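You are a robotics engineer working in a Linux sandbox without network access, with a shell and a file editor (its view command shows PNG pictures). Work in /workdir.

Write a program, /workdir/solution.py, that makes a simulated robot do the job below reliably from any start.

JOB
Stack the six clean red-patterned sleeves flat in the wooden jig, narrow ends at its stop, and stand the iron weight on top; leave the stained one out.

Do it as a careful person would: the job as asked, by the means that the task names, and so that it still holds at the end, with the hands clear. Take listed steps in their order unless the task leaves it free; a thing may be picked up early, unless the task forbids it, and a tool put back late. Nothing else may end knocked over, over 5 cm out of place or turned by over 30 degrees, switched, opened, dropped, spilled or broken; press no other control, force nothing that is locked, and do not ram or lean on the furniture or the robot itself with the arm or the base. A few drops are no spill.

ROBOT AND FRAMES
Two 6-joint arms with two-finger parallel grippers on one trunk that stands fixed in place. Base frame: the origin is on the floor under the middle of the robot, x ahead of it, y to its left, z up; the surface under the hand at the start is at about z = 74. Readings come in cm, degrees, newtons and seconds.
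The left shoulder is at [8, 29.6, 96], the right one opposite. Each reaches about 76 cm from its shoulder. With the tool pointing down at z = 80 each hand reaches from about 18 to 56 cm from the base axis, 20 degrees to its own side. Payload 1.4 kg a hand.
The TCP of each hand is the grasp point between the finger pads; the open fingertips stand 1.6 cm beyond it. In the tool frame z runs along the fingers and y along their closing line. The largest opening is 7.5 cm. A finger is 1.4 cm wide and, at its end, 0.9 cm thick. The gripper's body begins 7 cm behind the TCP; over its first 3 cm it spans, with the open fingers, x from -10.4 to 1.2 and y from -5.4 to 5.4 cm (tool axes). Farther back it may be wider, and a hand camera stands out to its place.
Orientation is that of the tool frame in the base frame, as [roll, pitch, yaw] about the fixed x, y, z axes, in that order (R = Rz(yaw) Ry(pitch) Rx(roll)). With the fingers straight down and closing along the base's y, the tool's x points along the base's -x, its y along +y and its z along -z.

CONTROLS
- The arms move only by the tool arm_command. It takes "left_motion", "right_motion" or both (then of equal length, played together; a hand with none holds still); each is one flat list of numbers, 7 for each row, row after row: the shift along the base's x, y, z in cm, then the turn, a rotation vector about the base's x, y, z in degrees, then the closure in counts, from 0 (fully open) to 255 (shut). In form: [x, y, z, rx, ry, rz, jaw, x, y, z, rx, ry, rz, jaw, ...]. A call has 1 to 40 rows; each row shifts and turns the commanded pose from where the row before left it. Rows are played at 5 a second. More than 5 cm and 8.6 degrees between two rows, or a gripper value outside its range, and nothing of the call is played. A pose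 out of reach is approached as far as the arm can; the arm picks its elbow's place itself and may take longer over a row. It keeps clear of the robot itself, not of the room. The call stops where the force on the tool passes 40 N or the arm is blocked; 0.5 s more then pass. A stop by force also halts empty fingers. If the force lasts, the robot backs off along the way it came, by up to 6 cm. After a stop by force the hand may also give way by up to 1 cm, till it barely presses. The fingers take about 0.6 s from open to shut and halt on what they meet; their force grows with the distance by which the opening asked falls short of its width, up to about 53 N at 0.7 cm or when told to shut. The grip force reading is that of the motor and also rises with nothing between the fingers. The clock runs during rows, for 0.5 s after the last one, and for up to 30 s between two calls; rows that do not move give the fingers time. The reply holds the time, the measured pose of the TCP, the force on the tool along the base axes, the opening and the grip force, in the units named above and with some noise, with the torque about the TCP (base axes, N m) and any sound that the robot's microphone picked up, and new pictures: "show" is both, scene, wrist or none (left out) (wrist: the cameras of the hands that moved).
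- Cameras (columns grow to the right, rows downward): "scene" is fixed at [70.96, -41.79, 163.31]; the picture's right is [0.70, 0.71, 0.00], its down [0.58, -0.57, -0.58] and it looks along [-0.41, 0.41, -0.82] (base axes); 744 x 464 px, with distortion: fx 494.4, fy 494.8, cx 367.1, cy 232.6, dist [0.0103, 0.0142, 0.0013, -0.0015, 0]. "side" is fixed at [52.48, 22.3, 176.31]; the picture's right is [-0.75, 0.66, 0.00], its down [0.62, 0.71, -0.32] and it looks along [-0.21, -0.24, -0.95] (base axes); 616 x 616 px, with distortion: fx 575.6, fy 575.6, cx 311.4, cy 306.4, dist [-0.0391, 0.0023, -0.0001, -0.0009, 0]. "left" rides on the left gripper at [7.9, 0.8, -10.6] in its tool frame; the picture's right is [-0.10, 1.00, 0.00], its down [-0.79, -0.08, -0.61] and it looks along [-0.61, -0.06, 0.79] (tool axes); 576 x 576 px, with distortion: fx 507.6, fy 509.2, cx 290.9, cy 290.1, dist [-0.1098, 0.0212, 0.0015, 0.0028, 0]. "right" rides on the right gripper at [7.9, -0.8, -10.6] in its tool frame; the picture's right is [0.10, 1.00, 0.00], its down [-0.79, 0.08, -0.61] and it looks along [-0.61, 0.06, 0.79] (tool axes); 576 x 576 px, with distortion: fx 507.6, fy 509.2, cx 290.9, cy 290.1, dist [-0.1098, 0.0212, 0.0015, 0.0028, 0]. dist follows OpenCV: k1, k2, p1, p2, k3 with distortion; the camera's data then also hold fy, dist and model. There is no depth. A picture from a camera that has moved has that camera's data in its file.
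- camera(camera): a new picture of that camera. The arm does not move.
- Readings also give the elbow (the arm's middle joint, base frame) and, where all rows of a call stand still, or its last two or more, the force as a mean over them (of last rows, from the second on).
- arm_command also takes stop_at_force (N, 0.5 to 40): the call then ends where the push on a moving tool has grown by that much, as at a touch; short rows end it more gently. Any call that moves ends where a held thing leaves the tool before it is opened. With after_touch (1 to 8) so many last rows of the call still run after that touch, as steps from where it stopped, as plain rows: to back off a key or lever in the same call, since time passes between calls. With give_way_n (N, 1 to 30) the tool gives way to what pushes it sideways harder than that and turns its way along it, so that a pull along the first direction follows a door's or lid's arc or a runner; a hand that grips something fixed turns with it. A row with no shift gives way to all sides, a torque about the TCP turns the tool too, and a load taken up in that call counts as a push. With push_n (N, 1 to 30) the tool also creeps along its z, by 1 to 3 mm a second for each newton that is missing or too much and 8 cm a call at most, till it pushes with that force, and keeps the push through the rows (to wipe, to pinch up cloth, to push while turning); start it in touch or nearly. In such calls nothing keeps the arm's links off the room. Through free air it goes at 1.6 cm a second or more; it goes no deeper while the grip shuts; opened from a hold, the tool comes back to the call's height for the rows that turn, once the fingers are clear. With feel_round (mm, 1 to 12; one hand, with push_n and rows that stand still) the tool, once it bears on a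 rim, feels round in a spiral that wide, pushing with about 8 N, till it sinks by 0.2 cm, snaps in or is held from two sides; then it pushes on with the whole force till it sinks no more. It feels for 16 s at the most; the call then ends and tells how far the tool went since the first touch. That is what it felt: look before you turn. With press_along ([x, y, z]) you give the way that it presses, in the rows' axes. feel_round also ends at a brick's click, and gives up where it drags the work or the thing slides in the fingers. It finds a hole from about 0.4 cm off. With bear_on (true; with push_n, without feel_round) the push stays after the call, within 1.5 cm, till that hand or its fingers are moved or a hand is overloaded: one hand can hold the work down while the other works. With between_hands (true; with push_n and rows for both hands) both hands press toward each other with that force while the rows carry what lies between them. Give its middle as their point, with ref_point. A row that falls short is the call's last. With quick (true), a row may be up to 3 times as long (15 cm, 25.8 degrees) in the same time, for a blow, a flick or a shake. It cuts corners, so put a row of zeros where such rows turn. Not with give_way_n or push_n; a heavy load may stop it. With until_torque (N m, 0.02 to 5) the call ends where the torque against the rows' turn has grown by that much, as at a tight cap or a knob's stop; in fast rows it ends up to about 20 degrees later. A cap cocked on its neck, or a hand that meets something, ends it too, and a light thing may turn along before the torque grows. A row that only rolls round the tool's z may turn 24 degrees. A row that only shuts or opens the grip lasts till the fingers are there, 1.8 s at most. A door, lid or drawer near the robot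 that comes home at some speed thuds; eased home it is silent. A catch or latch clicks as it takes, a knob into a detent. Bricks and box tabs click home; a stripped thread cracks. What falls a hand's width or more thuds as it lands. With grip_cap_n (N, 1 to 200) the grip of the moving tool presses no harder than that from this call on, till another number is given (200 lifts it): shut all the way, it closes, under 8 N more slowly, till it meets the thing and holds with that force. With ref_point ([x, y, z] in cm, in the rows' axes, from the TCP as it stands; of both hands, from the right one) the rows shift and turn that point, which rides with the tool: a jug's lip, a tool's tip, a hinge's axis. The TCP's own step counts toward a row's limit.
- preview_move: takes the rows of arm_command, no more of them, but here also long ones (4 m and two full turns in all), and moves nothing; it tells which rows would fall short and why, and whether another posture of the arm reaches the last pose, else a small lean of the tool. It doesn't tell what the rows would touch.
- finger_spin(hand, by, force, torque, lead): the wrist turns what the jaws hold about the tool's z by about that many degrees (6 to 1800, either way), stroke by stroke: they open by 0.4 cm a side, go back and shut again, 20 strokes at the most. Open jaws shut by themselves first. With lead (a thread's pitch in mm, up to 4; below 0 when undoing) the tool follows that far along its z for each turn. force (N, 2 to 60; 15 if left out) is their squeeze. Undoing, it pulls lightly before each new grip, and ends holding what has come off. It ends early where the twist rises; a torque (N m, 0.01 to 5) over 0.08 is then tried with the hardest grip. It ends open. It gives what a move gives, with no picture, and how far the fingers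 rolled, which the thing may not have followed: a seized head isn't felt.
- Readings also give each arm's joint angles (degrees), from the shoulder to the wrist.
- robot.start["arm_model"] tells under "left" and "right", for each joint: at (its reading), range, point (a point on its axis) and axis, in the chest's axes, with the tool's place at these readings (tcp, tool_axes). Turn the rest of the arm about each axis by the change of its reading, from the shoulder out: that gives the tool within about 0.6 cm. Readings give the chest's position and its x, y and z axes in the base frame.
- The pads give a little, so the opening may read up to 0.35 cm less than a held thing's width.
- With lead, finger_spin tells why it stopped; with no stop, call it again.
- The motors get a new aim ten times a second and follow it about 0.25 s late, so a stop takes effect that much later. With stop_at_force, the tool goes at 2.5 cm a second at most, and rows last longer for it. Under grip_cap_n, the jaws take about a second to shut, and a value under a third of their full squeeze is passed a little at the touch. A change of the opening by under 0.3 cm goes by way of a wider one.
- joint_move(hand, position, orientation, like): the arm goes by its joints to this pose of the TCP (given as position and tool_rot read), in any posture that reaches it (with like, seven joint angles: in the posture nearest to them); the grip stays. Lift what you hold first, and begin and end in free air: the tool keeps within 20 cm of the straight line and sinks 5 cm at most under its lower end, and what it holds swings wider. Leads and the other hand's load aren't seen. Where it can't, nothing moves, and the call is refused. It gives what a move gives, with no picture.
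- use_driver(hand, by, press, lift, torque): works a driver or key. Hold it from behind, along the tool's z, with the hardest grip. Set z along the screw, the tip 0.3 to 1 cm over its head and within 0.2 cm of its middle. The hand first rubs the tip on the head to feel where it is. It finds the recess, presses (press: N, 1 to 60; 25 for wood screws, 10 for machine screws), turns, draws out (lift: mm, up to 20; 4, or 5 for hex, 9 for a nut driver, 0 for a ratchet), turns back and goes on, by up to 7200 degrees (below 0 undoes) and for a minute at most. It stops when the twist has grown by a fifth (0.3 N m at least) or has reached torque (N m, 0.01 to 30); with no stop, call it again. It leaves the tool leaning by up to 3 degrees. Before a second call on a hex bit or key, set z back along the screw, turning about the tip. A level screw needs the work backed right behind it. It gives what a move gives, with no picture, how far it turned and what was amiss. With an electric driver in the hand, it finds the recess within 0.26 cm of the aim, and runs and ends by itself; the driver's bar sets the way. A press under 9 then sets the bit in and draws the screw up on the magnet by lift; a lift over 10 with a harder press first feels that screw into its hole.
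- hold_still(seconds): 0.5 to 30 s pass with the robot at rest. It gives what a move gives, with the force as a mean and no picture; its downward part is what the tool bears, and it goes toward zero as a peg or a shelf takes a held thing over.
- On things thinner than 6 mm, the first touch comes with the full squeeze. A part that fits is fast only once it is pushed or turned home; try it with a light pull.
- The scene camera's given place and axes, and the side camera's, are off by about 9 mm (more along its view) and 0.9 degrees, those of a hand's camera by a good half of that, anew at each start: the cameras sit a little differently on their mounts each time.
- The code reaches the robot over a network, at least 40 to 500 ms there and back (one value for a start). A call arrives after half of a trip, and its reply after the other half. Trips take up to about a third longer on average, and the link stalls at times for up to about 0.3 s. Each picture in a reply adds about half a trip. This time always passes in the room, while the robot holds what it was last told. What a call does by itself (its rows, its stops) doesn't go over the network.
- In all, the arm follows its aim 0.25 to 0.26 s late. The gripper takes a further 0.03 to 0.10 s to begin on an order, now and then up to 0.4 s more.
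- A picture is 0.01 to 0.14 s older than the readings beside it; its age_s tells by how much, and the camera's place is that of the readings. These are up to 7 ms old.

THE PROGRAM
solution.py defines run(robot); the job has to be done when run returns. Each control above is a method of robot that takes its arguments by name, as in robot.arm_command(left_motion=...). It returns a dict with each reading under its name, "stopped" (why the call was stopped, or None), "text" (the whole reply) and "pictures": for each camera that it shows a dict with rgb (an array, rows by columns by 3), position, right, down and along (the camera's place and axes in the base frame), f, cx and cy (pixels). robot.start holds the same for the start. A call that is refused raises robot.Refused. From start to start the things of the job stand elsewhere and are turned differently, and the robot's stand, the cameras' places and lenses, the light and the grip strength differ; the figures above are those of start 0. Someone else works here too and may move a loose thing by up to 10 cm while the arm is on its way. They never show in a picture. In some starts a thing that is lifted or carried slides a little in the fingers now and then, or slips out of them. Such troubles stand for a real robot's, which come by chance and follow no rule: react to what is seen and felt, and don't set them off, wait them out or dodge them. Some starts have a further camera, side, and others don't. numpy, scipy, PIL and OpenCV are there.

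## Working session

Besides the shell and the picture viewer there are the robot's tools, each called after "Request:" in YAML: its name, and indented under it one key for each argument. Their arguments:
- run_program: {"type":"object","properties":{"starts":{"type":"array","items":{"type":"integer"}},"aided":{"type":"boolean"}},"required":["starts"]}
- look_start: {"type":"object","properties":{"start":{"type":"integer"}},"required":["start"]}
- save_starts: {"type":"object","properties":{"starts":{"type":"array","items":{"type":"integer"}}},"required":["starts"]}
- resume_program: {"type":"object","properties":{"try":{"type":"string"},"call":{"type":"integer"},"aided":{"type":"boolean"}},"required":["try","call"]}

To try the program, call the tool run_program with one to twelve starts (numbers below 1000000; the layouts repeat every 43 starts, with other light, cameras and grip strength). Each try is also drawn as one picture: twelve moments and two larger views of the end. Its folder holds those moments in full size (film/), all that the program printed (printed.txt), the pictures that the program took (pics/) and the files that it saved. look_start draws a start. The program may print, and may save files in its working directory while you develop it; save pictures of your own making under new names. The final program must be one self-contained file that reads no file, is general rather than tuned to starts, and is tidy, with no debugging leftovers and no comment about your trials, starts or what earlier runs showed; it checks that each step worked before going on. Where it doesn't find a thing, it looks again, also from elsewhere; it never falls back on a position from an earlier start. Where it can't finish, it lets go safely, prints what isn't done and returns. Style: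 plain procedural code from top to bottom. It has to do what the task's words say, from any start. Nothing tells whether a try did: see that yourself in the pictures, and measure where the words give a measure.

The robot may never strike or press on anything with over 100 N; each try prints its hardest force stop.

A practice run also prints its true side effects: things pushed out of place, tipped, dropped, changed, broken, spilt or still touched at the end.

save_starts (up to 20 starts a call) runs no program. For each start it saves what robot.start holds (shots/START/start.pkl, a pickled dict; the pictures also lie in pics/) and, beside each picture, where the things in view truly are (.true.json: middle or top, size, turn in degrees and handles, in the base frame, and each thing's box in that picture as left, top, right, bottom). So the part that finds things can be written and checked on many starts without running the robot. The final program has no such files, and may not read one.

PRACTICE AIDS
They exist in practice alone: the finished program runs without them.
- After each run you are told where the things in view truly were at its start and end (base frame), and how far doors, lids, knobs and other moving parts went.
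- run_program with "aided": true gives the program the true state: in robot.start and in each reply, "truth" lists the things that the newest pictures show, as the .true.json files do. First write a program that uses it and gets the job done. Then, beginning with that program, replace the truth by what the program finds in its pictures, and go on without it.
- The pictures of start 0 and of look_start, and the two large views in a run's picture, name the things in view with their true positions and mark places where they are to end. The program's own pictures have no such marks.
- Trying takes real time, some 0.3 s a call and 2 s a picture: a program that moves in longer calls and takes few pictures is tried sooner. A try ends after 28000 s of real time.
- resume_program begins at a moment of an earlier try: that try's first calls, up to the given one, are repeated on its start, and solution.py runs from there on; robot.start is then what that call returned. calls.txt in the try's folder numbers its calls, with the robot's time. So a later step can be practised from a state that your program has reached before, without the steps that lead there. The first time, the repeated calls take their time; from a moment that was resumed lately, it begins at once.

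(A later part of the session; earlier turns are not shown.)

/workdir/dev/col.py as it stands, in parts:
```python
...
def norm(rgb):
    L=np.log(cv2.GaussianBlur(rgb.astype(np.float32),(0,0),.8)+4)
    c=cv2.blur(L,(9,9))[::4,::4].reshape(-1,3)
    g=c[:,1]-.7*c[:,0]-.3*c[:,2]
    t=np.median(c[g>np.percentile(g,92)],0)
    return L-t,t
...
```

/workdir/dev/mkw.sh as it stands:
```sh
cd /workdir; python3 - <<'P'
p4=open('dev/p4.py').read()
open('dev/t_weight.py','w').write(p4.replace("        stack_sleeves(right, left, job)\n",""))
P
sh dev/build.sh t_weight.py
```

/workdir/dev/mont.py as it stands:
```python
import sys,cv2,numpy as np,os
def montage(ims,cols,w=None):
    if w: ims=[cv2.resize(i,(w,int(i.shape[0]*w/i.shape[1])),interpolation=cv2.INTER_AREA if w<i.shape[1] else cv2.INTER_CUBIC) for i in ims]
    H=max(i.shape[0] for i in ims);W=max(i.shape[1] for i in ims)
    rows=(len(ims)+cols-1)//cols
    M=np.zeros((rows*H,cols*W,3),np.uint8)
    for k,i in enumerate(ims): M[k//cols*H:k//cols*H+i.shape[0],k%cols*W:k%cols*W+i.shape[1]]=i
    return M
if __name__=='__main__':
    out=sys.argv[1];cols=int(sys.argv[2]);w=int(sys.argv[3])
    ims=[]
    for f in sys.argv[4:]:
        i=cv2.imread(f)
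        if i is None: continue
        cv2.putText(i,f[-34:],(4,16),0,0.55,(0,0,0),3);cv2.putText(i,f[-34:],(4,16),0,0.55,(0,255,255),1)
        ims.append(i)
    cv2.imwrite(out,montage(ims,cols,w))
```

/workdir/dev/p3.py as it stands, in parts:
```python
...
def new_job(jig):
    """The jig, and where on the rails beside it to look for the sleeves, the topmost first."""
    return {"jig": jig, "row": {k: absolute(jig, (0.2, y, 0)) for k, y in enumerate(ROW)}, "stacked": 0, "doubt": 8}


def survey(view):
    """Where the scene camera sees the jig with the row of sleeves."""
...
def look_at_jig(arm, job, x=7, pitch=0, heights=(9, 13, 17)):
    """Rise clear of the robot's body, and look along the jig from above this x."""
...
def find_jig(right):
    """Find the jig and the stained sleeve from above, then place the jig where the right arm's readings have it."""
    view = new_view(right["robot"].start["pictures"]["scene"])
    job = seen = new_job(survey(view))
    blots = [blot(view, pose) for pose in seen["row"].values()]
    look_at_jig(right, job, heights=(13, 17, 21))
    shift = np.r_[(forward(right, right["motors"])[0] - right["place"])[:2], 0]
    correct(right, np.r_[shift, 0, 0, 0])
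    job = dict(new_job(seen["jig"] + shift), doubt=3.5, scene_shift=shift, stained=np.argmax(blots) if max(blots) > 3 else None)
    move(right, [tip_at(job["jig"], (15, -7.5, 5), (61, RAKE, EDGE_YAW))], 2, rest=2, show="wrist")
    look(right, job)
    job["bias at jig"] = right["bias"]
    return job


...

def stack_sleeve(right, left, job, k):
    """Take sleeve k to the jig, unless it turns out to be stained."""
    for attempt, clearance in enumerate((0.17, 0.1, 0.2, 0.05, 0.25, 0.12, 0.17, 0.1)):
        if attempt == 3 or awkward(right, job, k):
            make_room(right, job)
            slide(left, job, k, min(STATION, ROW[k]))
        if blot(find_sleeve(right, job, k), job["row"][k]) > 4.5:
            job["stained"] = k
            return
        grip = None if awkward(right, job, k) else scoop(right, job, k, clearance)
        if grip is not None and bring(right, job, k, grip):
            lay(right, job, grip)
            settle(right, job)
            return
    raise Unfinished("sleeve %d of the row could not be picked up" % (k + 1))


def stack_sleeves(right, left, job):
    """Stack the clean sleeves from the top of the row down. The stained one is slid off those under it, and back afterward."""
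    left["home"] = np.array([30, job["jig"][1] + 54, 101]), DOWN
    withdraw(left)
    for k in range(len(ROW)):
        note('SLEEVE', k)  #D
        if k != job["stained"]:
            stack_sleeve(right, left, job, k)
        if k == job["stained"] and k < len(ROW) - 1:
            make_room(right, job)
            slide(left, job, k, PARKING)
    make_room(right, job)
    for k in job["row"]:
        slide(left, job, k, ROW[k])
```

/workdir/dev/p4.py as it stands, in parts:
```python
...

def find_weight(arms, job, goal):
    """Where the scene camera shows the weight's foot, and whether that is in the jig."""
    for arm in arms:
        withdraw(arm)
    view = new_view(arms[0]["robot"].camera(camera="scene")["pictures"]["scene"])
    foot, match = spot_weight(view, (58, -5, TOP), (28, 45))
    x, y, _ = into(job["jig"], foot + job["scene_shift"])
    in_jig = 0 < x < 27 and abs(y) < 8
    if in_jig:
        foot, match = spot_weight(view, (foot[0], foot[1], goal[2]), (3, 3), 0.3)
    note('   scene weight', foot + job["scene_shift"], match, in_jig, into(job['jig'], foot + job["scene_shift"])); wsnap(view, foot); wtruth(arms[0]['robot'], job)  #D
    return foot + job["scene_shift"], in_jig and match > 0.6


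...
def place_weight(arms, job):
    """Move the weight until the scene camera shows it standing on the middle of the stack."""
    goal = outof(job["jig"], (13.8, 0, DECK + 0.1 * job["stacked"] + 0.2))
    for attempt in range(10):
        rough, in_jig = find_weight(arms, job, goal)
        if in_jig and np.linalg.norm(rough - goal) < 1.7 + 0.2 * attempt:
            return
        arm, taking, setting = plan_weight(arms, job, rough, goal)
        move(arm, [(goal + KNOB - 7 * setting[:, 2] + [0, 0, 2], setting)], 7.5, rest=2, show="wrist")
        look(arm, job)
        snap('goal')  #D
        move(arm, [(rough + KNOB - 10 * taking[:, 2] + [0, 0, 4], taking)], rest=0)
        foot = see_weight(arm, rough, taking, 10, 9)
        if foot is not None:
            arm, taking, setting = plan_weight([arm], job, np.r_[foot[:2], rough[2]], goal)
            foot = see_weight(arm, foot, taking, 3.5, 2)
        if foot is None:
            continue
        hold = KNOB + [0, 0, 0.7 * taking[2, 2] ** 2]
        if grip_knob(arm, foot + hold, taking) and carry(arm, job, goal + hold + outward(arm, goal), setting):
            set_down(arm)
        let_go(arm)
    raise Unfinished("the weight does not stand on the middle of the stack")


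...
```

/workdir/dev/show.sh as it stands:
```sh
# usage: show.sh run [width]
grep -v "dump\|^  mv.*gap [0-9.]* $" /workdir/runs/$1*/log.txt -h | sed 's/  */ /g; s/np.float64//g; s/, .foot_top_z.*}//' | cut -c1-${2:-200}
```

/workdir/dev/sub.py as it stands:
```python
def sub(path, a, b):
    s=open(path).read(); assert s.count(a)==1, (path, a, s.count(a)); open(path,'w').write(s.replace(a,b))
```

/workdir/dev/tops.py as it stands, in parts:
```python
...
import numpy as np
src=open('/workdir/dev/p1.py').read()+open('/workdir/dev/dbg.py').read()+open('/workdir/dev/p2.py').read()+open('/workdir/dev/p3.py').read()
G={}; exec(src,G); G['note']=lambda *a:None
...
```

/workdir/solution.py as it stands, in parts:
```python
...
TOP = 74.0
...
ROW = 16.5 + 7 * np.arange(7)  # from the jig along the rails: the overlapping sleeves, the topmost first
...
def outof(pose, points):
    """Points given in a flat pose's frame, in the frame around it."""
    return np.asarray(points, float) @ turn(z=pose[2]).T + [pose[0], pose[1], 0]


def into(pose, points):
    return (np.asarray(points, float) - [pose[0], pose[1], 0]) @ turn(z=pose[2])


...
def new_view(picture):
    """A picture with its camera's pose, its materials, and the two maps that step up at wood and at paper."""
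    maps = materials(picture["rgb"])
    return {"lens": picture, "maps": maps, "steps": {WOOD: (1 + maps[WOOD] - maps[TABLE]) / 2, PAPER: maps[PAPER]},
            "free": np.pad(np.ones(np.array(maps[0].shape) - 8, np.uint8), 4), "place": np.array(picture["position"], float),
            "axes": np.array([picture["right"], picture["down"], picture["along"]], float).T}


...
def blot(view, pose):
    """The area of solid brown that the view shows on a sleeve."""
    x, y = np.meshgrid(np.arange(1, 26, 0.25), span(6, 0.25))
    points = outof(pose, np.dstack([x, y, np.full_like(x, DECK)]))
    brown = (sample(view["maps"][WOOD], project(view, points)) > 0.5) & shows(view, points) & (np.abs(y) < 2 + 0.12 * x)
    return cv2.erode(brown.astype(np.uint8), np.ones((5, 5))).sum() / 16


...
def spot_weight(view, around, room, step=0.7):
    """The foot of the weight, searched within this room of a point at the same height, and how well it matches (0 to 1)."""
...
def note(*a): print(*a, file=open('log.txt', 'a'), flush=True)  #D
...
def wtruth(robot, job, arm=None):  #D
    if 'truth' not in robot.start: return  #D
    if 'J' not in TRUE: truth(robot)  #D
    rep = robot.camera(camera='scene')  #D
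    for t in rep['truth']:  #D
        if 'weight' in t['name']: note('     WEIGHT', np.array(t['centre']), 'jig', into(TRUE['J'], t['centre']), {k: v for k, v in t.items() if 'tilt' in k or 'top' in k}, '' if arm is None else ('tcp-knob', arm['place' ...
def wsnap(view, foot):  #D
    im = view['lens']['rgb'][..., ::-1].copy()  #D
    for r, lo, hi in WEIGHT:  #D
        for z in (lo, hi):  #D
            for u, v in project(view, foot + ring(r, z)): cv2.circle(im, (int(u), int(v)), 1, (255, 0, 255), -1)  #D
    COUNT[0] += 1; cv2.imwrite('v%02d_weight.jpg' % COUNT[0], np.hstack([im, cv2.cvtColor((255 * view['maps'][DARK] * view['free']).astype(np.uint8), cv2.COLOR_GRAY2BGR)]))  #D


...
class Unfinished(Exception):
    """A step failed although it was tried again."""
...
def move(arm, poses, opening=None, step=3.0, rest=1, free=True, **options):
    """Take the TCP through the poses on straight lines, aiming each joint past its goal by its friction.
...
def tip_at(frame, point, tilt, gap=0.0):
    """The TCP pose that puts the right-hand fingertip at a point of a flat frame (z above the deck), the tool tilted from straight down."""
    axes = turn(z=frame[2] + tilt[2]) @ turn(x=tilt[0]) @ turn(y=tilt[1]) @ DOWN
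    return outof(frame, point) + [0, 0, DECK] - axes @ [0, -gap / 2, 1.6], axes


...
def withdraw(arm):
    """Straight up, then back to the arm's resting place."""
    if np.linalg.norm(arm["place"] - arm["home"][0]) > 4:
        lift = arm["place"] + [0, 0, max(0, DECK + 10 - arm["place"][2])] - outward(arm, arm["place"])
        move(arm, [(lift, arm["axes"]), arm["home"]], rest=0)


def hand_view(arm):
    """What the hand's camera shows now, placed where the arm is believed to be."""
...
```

View /workdir/dev/a.png

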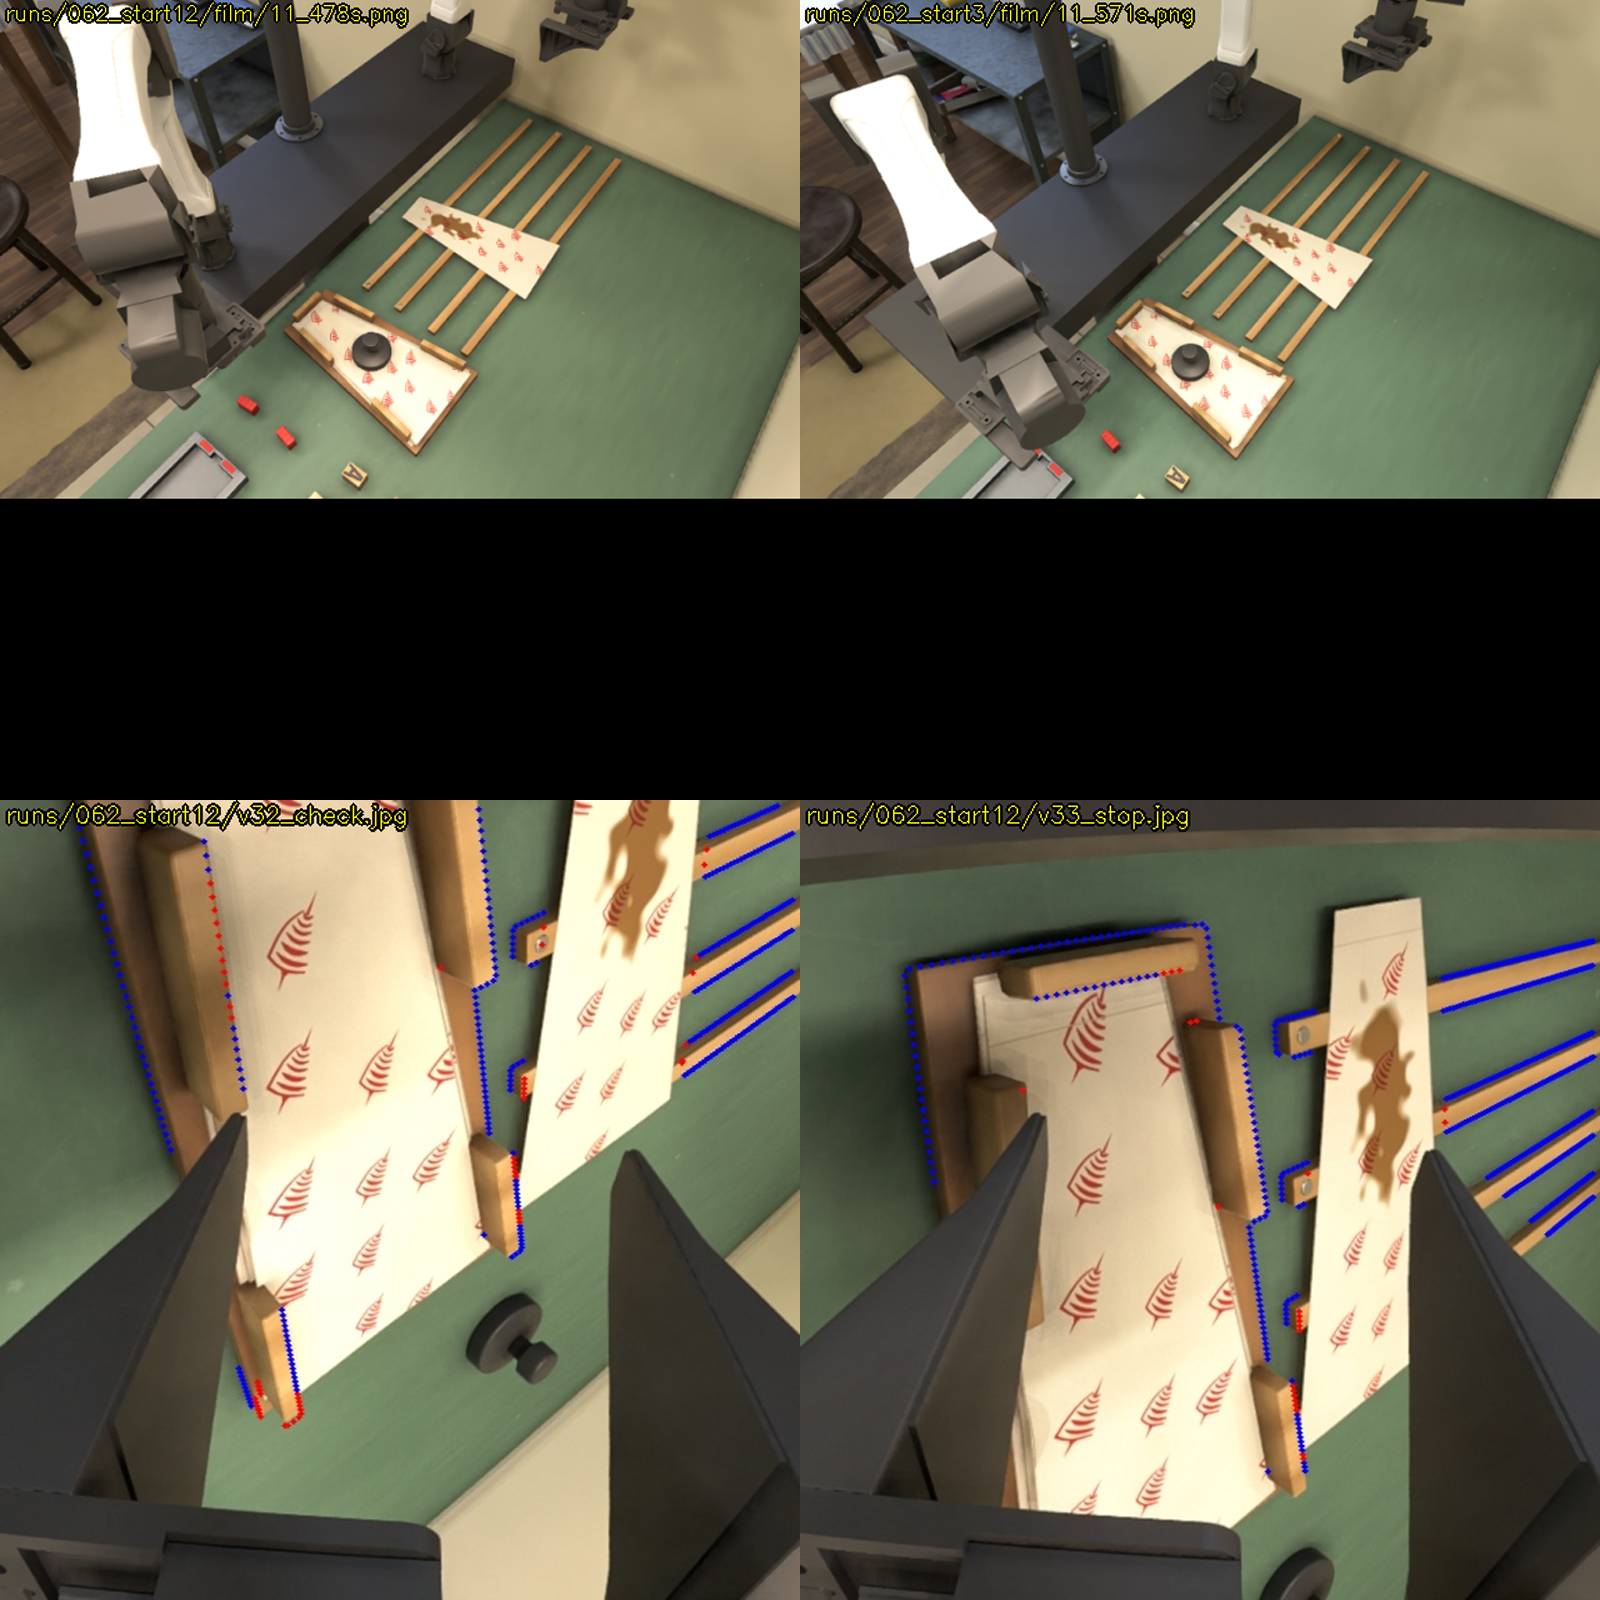

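```bash
cd /workdir; ls runs/062_start12 | grep -v "^d\|^v"; ls runs/062_start12/pics | tail -5; cat runs/062_start12/printed.txt | head; python3 - <<'E'
import cv2,glob
fs=sorted(glob.glob('runs/062_start12/pics/*side.png'))
print(fs[-3:])
im=cv2.imread(sorted(glob.glob('runs/062_start12/pics/*scene.png'))[-1])
a=cv2.resize(im[250:440,310:500],None,fx=5,fy=5,interpolation=cv2.INTER_CUBIC)
cv2.imwrite('dev/a.png',a)
E
grep -h "TRUE end" runs/0[456]*/log.txt | grep -o "z[0-9.]*" | sort | uniq -c
```

```text
calls.txt
film
film.png
log.txt
pics
printed.txt
solution.py
311_scene.png
312_scene.json
312_scene.png
313_side.json
313_side.png
['runs/062_start12/pics/268_side.png', 'runs/062_start12/pics/278_side.png', 'runs/062_start12/pics/313_side.png']
     68 z0.1
     10 z0.2
     12 z0.3
     14 z0.4
     16 z0.5
     11 z0.6
      1 z0.7
      1 z0.8
      1 z0.9
      1 z1.0
      1 z2.4
```

View /workdir/dev/a.png

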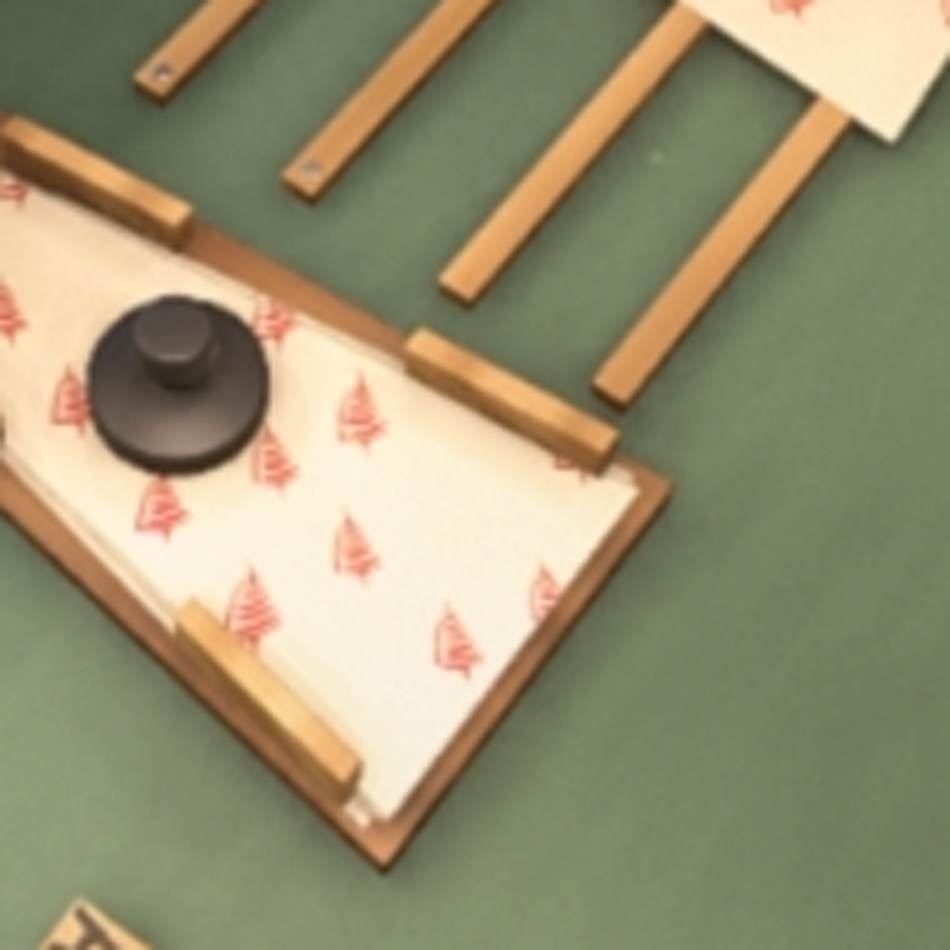

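```bash
cd /workdir; python3 - <<'E'
import sys; sys.path.insert(0,'dev')
from sub import sub
sub('dev/p3.py','''    """Find the jig and the stained sleeve from above, then place the jig where the right arm's readings have it."""
    view = new_view(right["robot"].start["pictures"]["scene"])
    job = seen = new_job(survey(view))
    blots = [blot(view, pose) for pose in seen["row"].values()]
    look_at_jig(right, job, heights=(13, 17, 21))
''','''    """Find the jig from above, then place it where the right arm's readings have it."""
    seen = survey(new_view(right["robot"].start["pictures"]["scene"]))
    look_at_jig(right, new_job(seen), heights=(13, 17, 21))
''')
sub('dev/p3.py','''new_job(seen["jig"] + shift), doubt=3.5, scene_shift=shift, stained=np.argmax(blots) if max(blots) > 3 else None)''','''new_job(seen + shift), doubt=3.5, scene_shift=shift)''')
sub('dev/p3.py','''    """Take sleeve k to the jig, unless it turns out to be stained."""''','''    """Take sleeve k to the jig, unless it is stained."""''')
sub('dev/p3.py','''> 4.5:
            job["stained"] = k
            return
''','''> 3.5:
            return
''')
sub('dev/p3.py','''        if k != job["stained"]:
            stack_sleeve(right, left, job, k)
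        if k == job["stained"] and k < len(ROW) - 1:
''','''        stack_sleeve(right, left, job, k)
        if k in job["row"] and k < len(ROW) - 1:
''')
sub('dev/p3.py','np.array([30, job["jig"][1] + 54, 101])','np.array([32, job["jig"][1] + 54, 101])')
sub('dev/p4.py','''def find_weight(arms, job, goal):
    """Where the scene camera shows the weight's foot, and whether that is in the jig."""
    for arm in arms:
        withdraw(arm)
    view = new_view(arms[0]["robot"].camera(camera="scene")["pictures"]["scene"])
    foot, match = spot_weight(view, (58, -5, TOP), (28, 45))
    x, y, _ = into(job["jig"], foot + job["scene_shift"])
    in_jig = 0 < x < 27 and abs(y) < 8
    if in_jig:
        foot, match = spot_weight(view, (foot[0], foot[1], goal[2]), (3, 3), 0.3)
    note('   scene weight', foot + job["scene_shift"], match, in_jig, into(job['jig'], foot + job["scene_shift"])); wsnap(view, foot); wtruth(arms[0]['robot'], job)  #D
    return foot + job["scene_shift"], in_jig and match > 0.6
''','''def weight_in(view, job, goal):
    """Where the view shows the weight's foot, on the table or on the stack, and how well it matches."""
    foot, match = spot_weight(view, outof(job["jig"], (34, 12, TOP)), (28, 45))
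    x, y, _ = into(job["jig"], foot)
    if x < 27 and abs(y) < 8:
        foot, match = spot_weight(view, (foot[0], foot[1], goal[2]), (3, 3), 0.3)
    note('   scene weight', foot, match, into(job['jig'], foot)); wsnap(view, foot)  #D
    return foot, match


def find_weight(arms, job, goal, thorough):
    """Look for the weight with the scene camera, and in doubt also with the right hand's, turned to each side above the jig."""
    for arm in arms:
        withdraw(arm)
    view = new_view(arms[0]["robot"].camera(camera="scene")["pictures"]["scene"])
    found = [weight_in(dict(view, place=view["place"] + job["scene_shift"]), job, goal)]
    wtruth(arms[0]['robot'], job)  #D
    if thorough or found[0][1] < 0.65:
        for heading in (-25, 0, 25, 50):
            move(arms[0], [tip_at(job["jig"], (14, -4, 18), (0, 0, heading))], 7.5, rest=2, show="wrist")
            found.append(weight_in(hand_view(arms[0]), job, goal))
    foot, match = max(found, key=lambda sighting: sighting[1])
    if match < 0.5:
        raise Unfinished("the weight is not found")
    return foot
''')
sub('dev/p4.py','''    for attempt in range(10):
        rough, in_jig = find_weight(arms, job, goal)
        if in_jig and np.linalg.norm(rough - goal) < 1.7 + 0.2 * attempt:
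            return
''','''    missed = 0
    for attempt in range(10):
        rough = find_weight(arms, job, goal, missed > 1)
        if np.linalg.norm(rough - goal) < 1.7 + 0.2 * attempt:
            return
''')
sub('dev/p4.py','''        if foot is None:
            continue
''','''        missed = missed + 1 if foot is None else 0
        if missed:
            continue
''')
E
sh dev/mkw.sh; sed -i 's/find_weight(arms, job, goal, missed > 1)/find_weight(arms, job, goal, True)/' solution.py; python3 -c "import solution"
```

```text
(no output)
```

Request:
run_program:
  starts: [3,19,13]
  aided: true

```text
start 3: the program ran to its end; ended at 176 s after 93 calls; force stops 0; side effects: none; picture: runs/063_start3/film.png
truly, at the start (base frame, cm): red-patterned sleeve middle [33.4, 44.2, 75.0]; red-patterned sleeve middle [33.7, 36.9, 75.0]; red-patterned sleeve middle [34.0, 30.1, 75.0]; red-patterned sleeve middle [33.4, 22.9, 75.0]; red-patterned sleeve middle [34.0, 8.9, 75.0]; red-patterned sleeve middle [33.4, 1.8, 75.0]; round iron weight middle [51.8, 5.4, 76.3], turned -63.0 degrees; red locking key middle [31.5, -32.0, 75.0], turned -98.0 degrees; red locking key middle [23.5, -32.0, 75.0], turned -83.0 degrees; spit picture block middle [42.8, -36.5, 75.2], turned -2.0 degrees; letter r block middle [42.8, -43.0, 75.2], turned -96.0 degrees; steel printing frame middle [26.0, -49.5, 74.9], turned -90.0 degrees; letter a block middle [42.8, -30.0, 75.2], turned -87.0 degrees; stained red-patterned sleeve middle [33.7, 16.1, 75.0]; letter o block middle [50.5, -35.6, 75.2], turned -85.0 degrees; letter a block middle [50.5, -41.1, 75.2], turned 88.0 degrees
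truly, at the end (base frame, cm): red-patterned sleeve middle [33.4, 44.2, 75.0]; red-patterned sleeve middle [33.7, 36.9, 75.0]; red-patterned sleeve middle [34.0, 30.1, 75.0]; red-patterned sleeve middle [33.4, 22.9, 75.0]; red-patterned sleeve middle [34.0, 9.0, 75.0]; red-patterned sleeve middle [33.3, 2.7, 75.0]; round iron weight middle [33.7, -15.7, 77.5], turned -57.0 degrees; red locking key middle [23.5, -32.0, 75.0], turned -83.0 degrees; red locking key middle [31.5, -32.0, 75.0], turned -98.0 degrees; steel printing frame middle [26.0, -49.5, 74.9], turned -90.0 degrees; spit picture block middle [42.8, -36.5, 75.2], turned -2.0 degrees; letter r block middle [42.8, -43.0, 75.2], turned -96.0 degrees; stained red-patterned sleeve middle [33.7, 16.1, 75.0]; letter a block middle [42.8, -30.0, 75.2], turned -87.0 degrees; letter o block middle [50.5, -35.6, 75.2], turned -85.0 degrees; letter a block middle [50.5, -41.1, 75.2], turned 88.0 degrees

start 19: the program ran to its end; ended at 69 s after 43 calls; force stops 0; side effects: none; picture: runs/063_start19/film.png
truly, at the start (base frame, cm): red-patterned sleeve middle [38.4, 34.2, 75.0]; red-patterned sleeve middle [38.7, 26.9, 75.0]; red-patterned sleeve middle [39.0, 20.1, 75.0]; red-patterned sleeve middle [38.4, 12.9, 75.0]; red-patterned sleeve middle [39.0, -1.1, 75.0]; red-patterned sleeve middle [38.4, -8.2, 75.0]; round iron weight middle [65.2, -14.1, 76.3], turned 87.0 degrees; red locking key middle [28.5, -42.0, 75.0], turned -83.0 degrees; red locking key middle [36.5, -42.0, 75.0], turned -98.0 degrees; steel printing frame middle [31.0, -59.5, 74.9], turned -90.0 degrees; spit picture block middle [47.8, -46.5, 75.2], turned -2.0 degrees; letter a block middle [47.8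, -40.0, 75.2], turned -87.0 degrees; letter r block middle [47.8, -53.0, 75.2], turned -96.0 degrees; stained red-patterned sleeve middle [38.7, 6.1, 75.0]; letter o block middle [55.5, -45.6, 75.2], turned -85.0 degrees; letter m block middle [55.5, -40.0, 75.2], turned -94.0 degrees
truly, at the end (base frame, cm): red-patterned sleeve middle [38.4, 34.2, 75.0]; red-patterned sleeve middle [38.7, 26.9, 75.0]; red-patterned sleeve middle [39.0, 20.1, 75.0]; red-patterned sleeve middle [38.4, 12.9, 75.0]; red-patterned sleeve middle [39.0, -1.1, 75.0]; red-patterned sleeve middle [38.4, -8.2, 75.0]; round iron weight middle [37.9, -26.0, 77.5], turned 80.0 degrees; red locking key middle [28.5, -42.0, 75.0], turned -83.0 degrees; red locking key middle [36.5, -42.0, 75.0], turned -98.0 degrees; steel printing frame middle [31.0, -59.5, 74.9], turned -90.0 degrees; stained red-patterned sleeve middle [38.7, 6.1, 75.0]; spit picture block middle [47.8, -46.5, 75.2], turned -2.0 degrees; letter a block middle [47.8, -40.0, 75.2], turned -87.0 degrees; letter r block middle [47.8, -53.0, 75.2], turned -96.0 degrees; letter o block middle [55.5, -45.6, 75.2], turned -85.0 degrees; letter m block middle [55.5, -40.0, 75.2], turned -94.0 degrees

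start 13: the program ran to its end; ended at 138 s after 83 calls; force stops 1, the hardest at 40 N; side effects: none; picture: runs/063_start13/film.png
truly, at the start (base frame, cm): red-patterned sleeve middle [43.4, 49.2, 75.0]; red-patterned sleeve middle [43.7, 41.9, 75.0]; red-patterned sleeve middle [44.0, 35.1, 75.0]; red-patterned sleeve middle [43.4, 27.9, 75.0]; red-patterned sleeve middle [44.0, 14.0, 75.0]; red-patterned sleeve middle [43.4, 6.9, 75.0]; round iron weight middle [64.6, 9.7, 76.3], turned 29.0 degrees; steel printing frame middle [36.0, -44.5, 74.9], turned -90.0 degrees; red locking key middle [33.5, -27.0, 75.0], turned -83.0 degrees; red locking key middle [41.5, -27.0, 75.0], turned -98.0 degrees; stained red-patterned sleeve middle [43.7, 21.2, 75.0]; letter r block middle [52.8, -38.0, 75.2], turned -96.0 degrees; spit picture block middle [52.8, -31.5, 75.2], turned -2.0 degrees; letter a block middle [52.8, -25.0, 75.2], turned -87.0 degrees; yellow spacing bar middle [38.5, -62.0, 74.6], turned 2.0 degrees; letter a block middle [60.5, -36.1, 75.2], turned 88.0 degrees
truly, at the end (base frame, cm): red-patterned sleeve middle [43.4, 49.2, 75.0]; red-patterned sleeve middle [43.7, 41.9, 75.0]; red-patterned sleeve middle [44.0, 35.1, 75.0]; red-patterned sleeve middle [43.4, 27.9, 75.0]; red-patterned sleeve middle [44.0, 14.0, 75.0]; red-patterned sleeve middle [43.4, 6.9, 75.0]; round iron weight middle [44.7, -9.1, 77.5], turned -1.0 degrees; steel printing frame middle [36.0, -44.5, 74.9], turned -90.0 degrees; red locking key middle [33.5, -27.0, 75.0], turned -83.0 degrees; red locking key middle [41.5, -27.0, 75.0], turned -98.0 degrees; stained red-patterned sleeve middle [43.7, 21.2, 75.0]; letter r block middle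 [52.8, -38.0, 75.2], turned -96.0 degrees; yellow spacing bar middle [38.5, -62.0, 74.6], turned 2.0 degrees; spit picture block middle [52.8, -31.5, 75.2], turned -2.0 degrees; letter a block middle [52.8, -25.0, 75.2], turned -87.0 degrees; letter s block middle [60.5, -41.7, 75.2], turned -93.0 degrees
```

```bash
cd /workdir; for r in 063_start3 063_start19 063_start13; do echo == $r; sh dev/show.sh $r 170 | grep -v "TRUE"; done; python3 dev/mont.py dev/a.png 2 800 $(ls runs/063_start3/v*_weight.jpg | sed -n 2,5p) $(ls runs/063_start13/v*_weight.jpg | sed -n 2,5p)
```

```text
== 063_start3
 cam [ 1. 0. -4.] [ 0.7 0.07 -0.21 -0.16 0.24 0.92] 161 0.88
 cam [ 0. 0. -0.] [ 0.69 0.41 -0.72 0.31 0.5 0.28] 108 0.92
 scene weight [51.9 6.08 74. ] 0.8432338535602746 [32.6 20.4 74. ]
 WEIGHT [51.8 5.4 76.3] jig [31.95 19.9 76.3 ] {'tilt': 0 
 scene weight [ 30.9 -28.22 74. ] 0.2310802239059755 [ 11.6 -13.9 74. ]
 scene weight [41.4 -5.12 74. ] 0.2243956880912612 [22.1 9.2 74. ]
 scene weight [52.6 3.28 74. ] 0.4641055685159696 [33.3 17.6 74. ]
 scene weight [51.9 4.68 74. ] 0.7522615297628297 [32.6 19. 74. ]
 plan left 25 3 [51.9 6.08 74. ] [-27.52 -58.55]
 RESYNC 11.18 ['left hand out of reach, approached as far as the arm can: row 12 (row 12: the arm would meet the other arm; short by 1.5 cm and 2.0 degrees)']
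 cam [ 0. -2. -0.] [-0.69 0.87 -0.44 -3.65 -1.64 -1.33] 215 1.01
 knob [-1.4 -0.7 0. ] 0.85 [ 0.13 -1.36 -1.08] 0.98
 plan left 25 3 [52.03 4.72 74. ] [-28.77 -58.55]
 knob [ 0.7 -0.7 0. ] 0.83 [-0.29 -0.44 0.55] 0.98
 WEIGHT [51.8 5.4 76.3] jig [31.95 19.9 76.3 ] {'tilt': 0 ('tcp-knob', array([-0.06, -1.02, 0.1 ]))
 WEIGHT [50.5 6.2 81.2] jig [30.65 20.7 81.2 ] {'tilt': 3 ('tcp-knob', array([ 0.2 , -1.3 , 0.28]))
 RESYNC 10.27 ['left hand out of reach, approached as far as the arm can: row 12 (row 12: the arm would meet the other arm; short by 0.9 cm and 1.0 degrees)']
 WEIGHT [40.5 -6.7 80.7] jig [20.65 7.8 80.7 ] {'tilt': 2 ('tcp-knob', array([-0.25, -0.68, 0.52]))
 RESYNC 10.24 ['left hand out of reach, approached as far as the arm can: row 1 (row 1: the arm would meet the other arm; short by 0.8 cm and 1.0 degrees)']
 WEIGHT [40.5 -6.7 80.7] jig [20.65 7.8 80.7 ] {'tilt': 2 ('tcp-knob', array([-0.24, -0.71, 0.53]))
 RESYNC 10.37 ['left hand out of reach, approached as far as the arm can: row 1 (row 1: the arm would meet the other arm; short by 1.7 cm and 2.0 degrees)']
 WEIGHT [40.5 -6.8 80.7] jig [20.65 7.7 80.7 ] {'tilt': 2 ('tcp-knob', array([-0.27, -0.63, 0.54]))
 RESYNC 0.61 ['left hand out of reach, approached as far as the arm can: row 1 (row 1: the arm would meet the other arm; short by 0.8 cm and 1.0 degrees)']
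 WEIGHT [40.5 -6.8 80.7] jig [20.65 7.7 80.7 ] {'tilt': 2 ('tcp-knob', array([-0.27, -0.63, 0.53]))
 RESYNC 0.01 ['left hand out of reach, approached as far as the arm can: row 1 (row 1: the arm would meet the other arm; short by 0.4 cm and 1.0 degrees)']
 RESYNC 8.81 ['left hand out of reach, approached as far as the arm can: row 1 (row 1: the arm would meet the other arm; short by 3.3 cm and 3.0 degrees)']
 scene weight [40. -3.02 74. ] 0.6888747301170284 [20.7 11.3 74. ]
 WEIGHT [40.7 -4.5 77.7] jig [20.85 10. 77.7 ] {'tilt': 42 
 scene weight [42.8 -4.42 74. ] 0.6335635754076783 [23.5 9.9 74. ]
 scene weight [42.1 -5.12 74. ] 0.7424186323971775 [22.8 9.2 74. ]
 scene weight [42.8 -3.72 74. ] 0.5733807022837527 [23.5 10.6 74. ]
 scene weight [43.5 -2.32 74. ] 0.6123974930975602 [24.2 12. 74. ]
 plan right 15 3 [42.1 -5.12 74. ] [34.57 30.05]
 cam [ 0. 0. -0.] [-1.07 -1.03 0.48 -0.39 0.9 1.02] 183 0.94
 knob [-0.7 0. 0. ] 0.74 [-1.24 1.61 0.76] 0.92
 plan right 15 3 [40.85 -3.51 74. ] [37.23 30.05]
 knob [ 0.7 -1.4 0. ] 0.62 [-0.62 -0.17 0.39] 0.91
 WEIGHT [39.8 -4.3 77.8] jig [19.95 10.2 77.8 ] {'tilt': 56 ('tcp-knob', array([0.78, 2.17, 1.05]))
 scene weight [39.3 -3.72 74. ] 0.7186298836433964 [20. 10.6 74. ]
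 WEIGHT [40.6 -4.7 77.7] jig [20.75 9.8 77.7 ] {'tilt': 44 
 scene weight [40.7 -4.42 74. ] 0.7745501493601745 [21.4 9.9 74. ]
 scene weight [40.7 -5.12 74. ] 0.6818433874371084 [21.4 9.2 74. ]
 scene weight [41.4 -5.82 74. ] 0.5411551845689178 [22.1 8.5 74. ]
 scene weight [40.7 -4.42 74. ] 0.5674736722398799 [21.4 9.9 74. ]
 plan right 15 3 [40.7 -4.42 74. ] [36.39 30.05]
 cam [ 0. 0. -0.] [-0. 0.08 -0.05 -0.26 -0.13 -0.06] 203 0.91
 knob [ 0.7 -0.7 0. ] 0.73 [-0.04 0.81 0.66] 0.91
 plan right 15 3 [40.66 -3.6 74. ] [37.28 30.05]
 knob [ 0.7 -2.1 0. ] 0.61 [-0.52 -0.03 0.42] 0.9
 WEIGHT [40.8 -3.8 77.8] jig [20.95 10.7 77.8 ] {'tilt': 35 ('tcp-knob', array([-0.42, 1.05, 1.15]))
 WEIGHT [38.6 -4.6 82.5] jig [18.75 9.9 82.5 ] {'tilt': 35 ('tcp-knob', array([0.11, 1.21, 1.28]))
 WEIGHT [ 33.5 -14.2 81.4] jig [13.65 0.3 81.4 ] {'tilt': 34 ('tcp-knob', array([0.04, 0.78, 0.99]))
 WEIGHT [ 34. -14.5 79.4] jig [14.15 0. 79.4 ] {'tilt': 36 ('tcp-knob', array([-0.2 , 0.93, 1. ]))
 WEIGHT [ 33.9 -14.6 78.8] jig [14.05 -0.1 78.8 ] {'tilt': 36 ('tcp-knob', array([-0.08, 0.85, 0.97]))
 WEIGHT [ 33.9 -14.6 78.8] jig [14.05 -0.1 78.8 ] {'tilt': 36 ('tcp-knob', array([-0.12, 0.89, 0.95]))
 scene weight [ 33.3 -15.22 75.2 ] 0.8530284676116464 [14. -0.9 75.2]
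 WEIGHT [ 33.7 -15.7 77.5] jig [13.85 -1.2 77.5 ] {'tilt': 0 
 scene weight [ 33.8 -15.62 75.2 ] 0.7701720216301635 [14.5 -1.3 75.2]
 scene weight [ 33.4 -15.62 75.2 ] 0.728765989102194 [14.1 -1.3 75.2]
 scene weight [ 33.4 -15.62 75.2 ] 0.8372780488575842 [14.1 -1.3 75.2]
 scene weight [ 34. -15.62 75.2 ] 0.8937183719407729 [14.7 -1.3 75.2]
== 063_start19
 cam [-5. -1.5 -0. ] [-0.2 2. -1.82 -0.44 -1.54 -4.2 ] 131 0.44
 cam [-5. -0.5 -4. ] [ 4.46 0.22 -0.41 0.97 6.46 0.87] 191 0.97
 cam [ 0. 0. -0.] [ 0.42 0.58 0.93 -0.44 -0.05 0.06] 107 0.91
 scene weight [ 64.94 -14.78 74. ] 0.8337743880520028 [40.98 9.84 74. ]
 WEIGHT [ 65.2 -14.1 76.3] jig [40.35 10.4 76.3 ] {'tilt': 0 
 scene weight [ 69.14 -49.08 74. ] 0.3648726557223163 [ 44.88 -24.5 74. ]
 scene weight [ 36.24 -39.28 74. ] 0.2612639540961186 [ 12.07 -14.41 74. ]
 scene weight [ 67.04 -12.68 74. ] 0.7909496544718011 [43.1 11.92 74. ]
 scene weight [ 64.94 -11.98 74. ] 0.35620669123140547 [41.01 12.64 74. ]
 plan right 40 3 [ 64.94 -14.78 74. ] [14.49 9.2 ]
 cam [ 0. 0. -0.] [-0.42 -1.25 -1.1 -1.57 2.51 0.36] 115 0.54
 cam [ 0.3 -1.5 -0. ] [ 0.35 0.14 -1.04 -1.95 2.43 0.89] 113 0.54
 cam [-5. -3.5 -0. ] [ 4.64 1.9 -1.18 -1. 2.41 0.81] 148 0.58
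 knob [0.7 2.8 0. ] 0.74 [0.52 2.56 0.36] 0.98
 plan right 40 3 [ 65.46 -12.21 74. ] [16.66 9.2 ]
 knob [-0.7 0. 0. ] 0.74 [-0.55 0.47 -0.28] 0.97
 WEIGHT [ 65.1 -13.8 76.3] jig [40.25 10.7 76.3 ] {'tilt': 0 ('tcp-knob', array([-0.12, 2.28, 0.68]))
 WEIGHT [ 62.9 -14.4 78.4] jig [38.05 10.1 78.4 ] {'tilt': 6 ('tcp-knob', array([0.35, 2.23, 1.04]))
 WEIGHT [ 37.7 -26. 81. ] jig [12.85 -1.5 81. ] {'tilt': 0 ('tcp-knob', array([0.72, 1.28, 1.17]))
 WEIGHT [ 38.2 -25.9 79.6] jig [13.35 -1.4 79.6 ] {'tilt': 0 ('tcp-knob', array([0.64, 1.2 , 1.06]))
 WEIGHT [ 38.1 -26. 78.1] jig [13.25 -1.5 78.1 ] {'tilt': 1 ('tcp-knob', array([0.56, 1.3 , 1.02]))
 WEIGHT [ 37.9 -26. 77.5] jig [13.05 -1.5 77.5 ] {'tilt': 1 ('tcp-knob', array([0.7 , 1.23, 0.96]))
 scene weight [ 37.24 -26.28 75.2 ] 0.8813193917965749 [13.18 -1.42 75.2 ]
 WEIGHT [ 37.9 -26. 77.5] jig [13.05 -1.5 77.5 ] {'tilt': 0 
 scene weight [ 39.04 -25.28 75.2 ] 0.5993818746039166 [14.99 -0.43 75.2 ]
 scene weight [ 38.74 -25.18 75.2 ] 0.7275229995937913 [14.69 -0.33 75.2 ]
 scene weight [ 37.84 -24.98 75.2 ] 0.8318828269123244 [13.79 -0.12 75.2 ]
 scene weight [ 39.04 -25.18 75.2 ] 0.9211841549987496 [14.99 -0.33 75.2 ]
== 063_start13
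 cam [ 1.5 3. -0. ] [-2.57 -0.34 -0.1 0. -4.05 0.37] 173 0.95
 cam [ 0. 0. -0.] [ 0.73 0.29 -0.82 0.64 0.79 0.42] 112 0.9
 scene weight [64.62 8.94 74. ] 0.7874972046163853 [35.45 18.29 74. ]
 WEIGHT [64.6 9.7 76.3] jig [34.75 19.2 76.3 ] {'tilt': 0 
 scene weight [ 41.52 -23.96 74. ] 0.23631177451965724 [ 12.07 -14.41 74. ]
 scene weight [ 52.02 -29.56 74. ] 0.32342661195920375 [ 22.52 -20.1 74. ]
 RESYNC 0.12 ['right hand out of reach, approached as far as the arm can: row 4 (row 4: joint 4 at its end (1 is at the shoulder); short by 0.3 cm and 3.0 degrees)']
 scene weight [65.32 6.14 74. ] 0.27318449599326167 [36.13 15.48 74. ]
 scene weight [64.62 8.94 74. ] 0.898684179396009 [35.45 18.29 74. ]
 plan left 40 3 [64.62 8.94 74. ] [-19.76 -46.79]
 RESYNC 3.06 ['left hand out of reach, approached as far as the arm can: row 14 (row 14: the arm would meet the other arm; short by 2.5 cm and 4.0 degrees)']
 cam [-0.5 0. -0. ] [ 0.56 -0.09 -0.44 -0.54 -0.06 -0.2 ] 173 0.97
 RESYNC 24.62 ['left hand out of reach, approached as far as the arm can: row 1 (row 1: the arm would meet the other arm; short by 2.3 cm and 2.0 degrees)']
 RESYNC 24.32 ['left hand out of reach, approached as far as the arm can: row 1 (row 1: the arm would meet the other arm; short by 1.7 cm and 2.0 degrees)']
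 knob [-8.4 -9.1 0. ] -0.29 [-2.04 -7.44 -3.23] 0.08
 scene weight [64.62 8.94 74. ] 0.7908425197535065 [35.45 18.29 74. ]
 WEIGHT [64.6 9.7 76.3] jig [34.75 19.2 76.3 ] {'tilt': 0 
 scene weight [ 42.92 -23.96 74. ] 0.22377885174353973 [ 13.47 -14.42 74. ]
 RESYNC 0.19 ['right hand out of reach, approached as far as the arm can: row 3 (row 3: joint 4 at its end (1 is at the shoulder); short by 0.3 cm and 6.0 degrees)']
 scene weight [ 41.52 -23.96 74. ] 0.23159962926745759 [ 12.07 -14.41 74. ]
 RESYNC 0.29 ['right hand out of reach, approached as far as the arm can: row 2 (row 2: joint 4 at its end (1 is at the shoulder); short by 0.2 cm and 3.0 degrees)']
 scene weight [ 52.72 -29.56 74. ] 0.2690629926797454 [ 23.22 -20.11 74. ]
 RESYNC 0.38 ['right hand out of reach, approached as far as the arm can: row 3 (row 3: joint 4 at its end (1 is at the shoulder); short by 0.2 cm and 7.0 degrees)']
 scene weight [ 52.02 -22.56 74. ] 0.2688430838917193 [ 22.58 -13.1 74. ]
 plan left 40 3 [64.62 8.94 74. ] [-19.76 -46.79]
 cam [ 0. 0. -0.] [-0.02 -0.4 -0.11 0.49 -0.56 0.69] 113 0.99
 knob [-1.4 0.7 0. ] 0.71 [ 0.49 0.25 -1.12] 0.94
 plan left 45 3 [65.11 9.19 74. ] [-19.39 -46.79]
 knob [-0.7 0. 0. ] 0.7 [-0.24 0.27 0.2 ] 0.97
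 WEIGHT [64.7 9.9 76.3] jig [34.85 19.4 76.3 ] {'tilt': 0 ('tcp-knob', array([ 0.24, -0.47, -0.43]))
 WEIGHT [62.6 10.6 80.1] jig [32.75 20.1 80.1 ] {'tilt': 5 ('tcp-knob', array([ 0.74, -0.61, -0.12]))
 RESYNC 4.81 ['left hand out of reach, approached as far as the arm can: row 20 (row 20: the arm would meet the other arm; short by 1.5 cm and 1.0 degrees)']
 WEIGHT [46. -5.5 80.5] jig [16.15 4. 80.5 ] {'tilt': 4 ('tcp-knob', array([ 0.32, -0.89, 0.01]))
 RESYNC 4.56 ['left hand out of reach, approached as far as the arm can: row 1 (row 1: the arm would meet the other arm; short by 1.2 cm and 1.0 degrees)']
 WEIGHT [46. -5.5 80.5] jig [16.15 4. 80.5 ] {'tilt': 4 ('tcp-knob', array([ 0.22, -0.9 , -0.01]))
 RESYNC 4.78 ['left hand out of reach, approached as far as the arm can: row 1 (row 1: the arm would meet the other arm; short by 0.9 cm and 1.0 degrees)']
 WEIGHT [46. -5.5 80.5] jig [16.15 4. 80.5 ] {'tilt': 5 ('tcp-knob', array([ 0.22, -0.9 , -0.01]))
 WEIGHT [46. -5.5 80.5] jig [16.15 4. 80.5 ] {'tilt': 5 ('tcp-knob', array([ 0.22, -0.88, -0.02]))
 RESYNC 3.96 ['left hand out of reach, approached as far as the arm can: row 7 (row 7: the arm would meet the other arm; short by 0.8 cm and 1.0 degrees)']
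 RESYNC 29.24 ['right hand out of reach, approached as far as the arm can: row 1 (row 1: the arm would meet the other arm; short by 0.8 cm and 0.0 degrees)']
 mv l t 75.1 err [ 10.88 -20.43 -1.76] [ -7.63 -24.7 -22.38] F [-3.5 2.1 -0.7] gap 6.05 stopped in row 10 (left hand): the force on the tool passed its limit at 40 N (the
 RESYNC 23.21 ['stopped in row 10 (left hand): the force on the tool passed its limit at 40 N (the readings are from after the stop) (hand on the other arm); the commande
 scene weight [46.02 -4.86 75.2 ] 0.7683986411308354 [16.74 4.65 75.2 ]
 WEIGHT [45.6 -5.4 78.5] jig [15.75 4.1 78.5 ] {'tilt': 25 
 RESYNC 12.77 []
 scene weight [47.52 -4.66 75.2 ] 0.8239655734593829 [18.24 4.84 75.2 ]
 scene weight [47.82 -4.26 75.2 ] 0.9498479254384617 [18.54 5.23 75.2 ]
 RESYNC 0.53 ['right hand out of reach, approached as far as the arm can: row 3 (row 3: joint 4 at its end (1 is at the shoulder); short by 0.4 cm and 6.0 degrees)']
 scene weight [47.52 -3.96 75.2 ] 0.9641852297849662 [18.24 5.54 75.2 ]
 scene weight [47.82 -4.26 75.2 ] 0.967320856041054 [18.54 5.23 75.2 ]
 plan right 15 3 [47.82 -4.26 75.2 ] [31.6 28.85]
 cam [ 0. 0. -0.] [-1.02 -0.78 0.46 -0.29 0.06 0.74] 166 0.86
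 knob [-1.4 0. 0. ] 0.95 [-1.67 -0.79 1.12] 0.97
 plan right 15 3 [46.15 -5.04 75.2 ] [31.85 28.85]
 knob [0. 0.7 0. ] 0.76 [-1.35 0.68 -0.27] 0.97
 WEIGHT [45.1 -4.7 78.6] jig [15.25 4.8 78.6 ] {'tilt': 25 ('tcp-knob', array([-0.1 , 0.02, 0.36]))
 WEIGHT [44.1 -5.4 83.4] jig [14.25 4.1 83.4 ] {'tilt': 23 ('tcp-knob', array([0.06, 0.09, 0.46]))
 WEIGHT [44.2 -9.1 81.6] jig [14.35 0.4 81.6 ] {'tilt': 25 ('tcp-knob', array([-0.21, -0.02, 0.33]))
 WEIGHT [44.1 -9.1 79.9] jig [14.25 0.4 79.9 ] {'tilt': 25 ('tcp-knob', array([-0.17, -0.07, 0.26]))
 WEIGHT [44.3 -9. 79.1] jig [14.45 0.5 79.1 ] {'tilt': 25 ('tcp-knob', array([-0.28, -0.02, 0.3 ]))
 WEIGHT [44.1 -9.1 78.5] jig [14.25 0.4 78.5 ] {'tilt': 25 ('tcp-knob', array([-0.21, -0.02, 0.34]))
 scene weight [44.52 -9.46 75.2 ] 0.9031874352735332 [15.2 0.06 75.2 ]
 WEIGHT [44.7 -9.1 77.5] jig [14.85 0.4 77.5 ] {'tilt': 0 
 scene weight [45.02 -8.46 75.2 ] 0.7415873490476035 [15.7 1.06 75.2 ]
 scene weight [45.02 -8.86 75.2 ] 0.8320296374259333 [15.7 0.66 75.2 ]
 RESYNC 0.34 ['right hand out of reach, approached as far as the arm can: row 4 (row 4: joint 4 at its end (1 is at the shoulder); short by 0.3 cm and 3.0 degrees)']
 scene weight [44.72 -9.16 75.2 ] 0.9312764717244375 [15.4 0.36 75.2 ]
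 scene weight [44.42 -9.46 75.2 ] 0.9572758526559815 [15.1 0.06 75.2 ]
```

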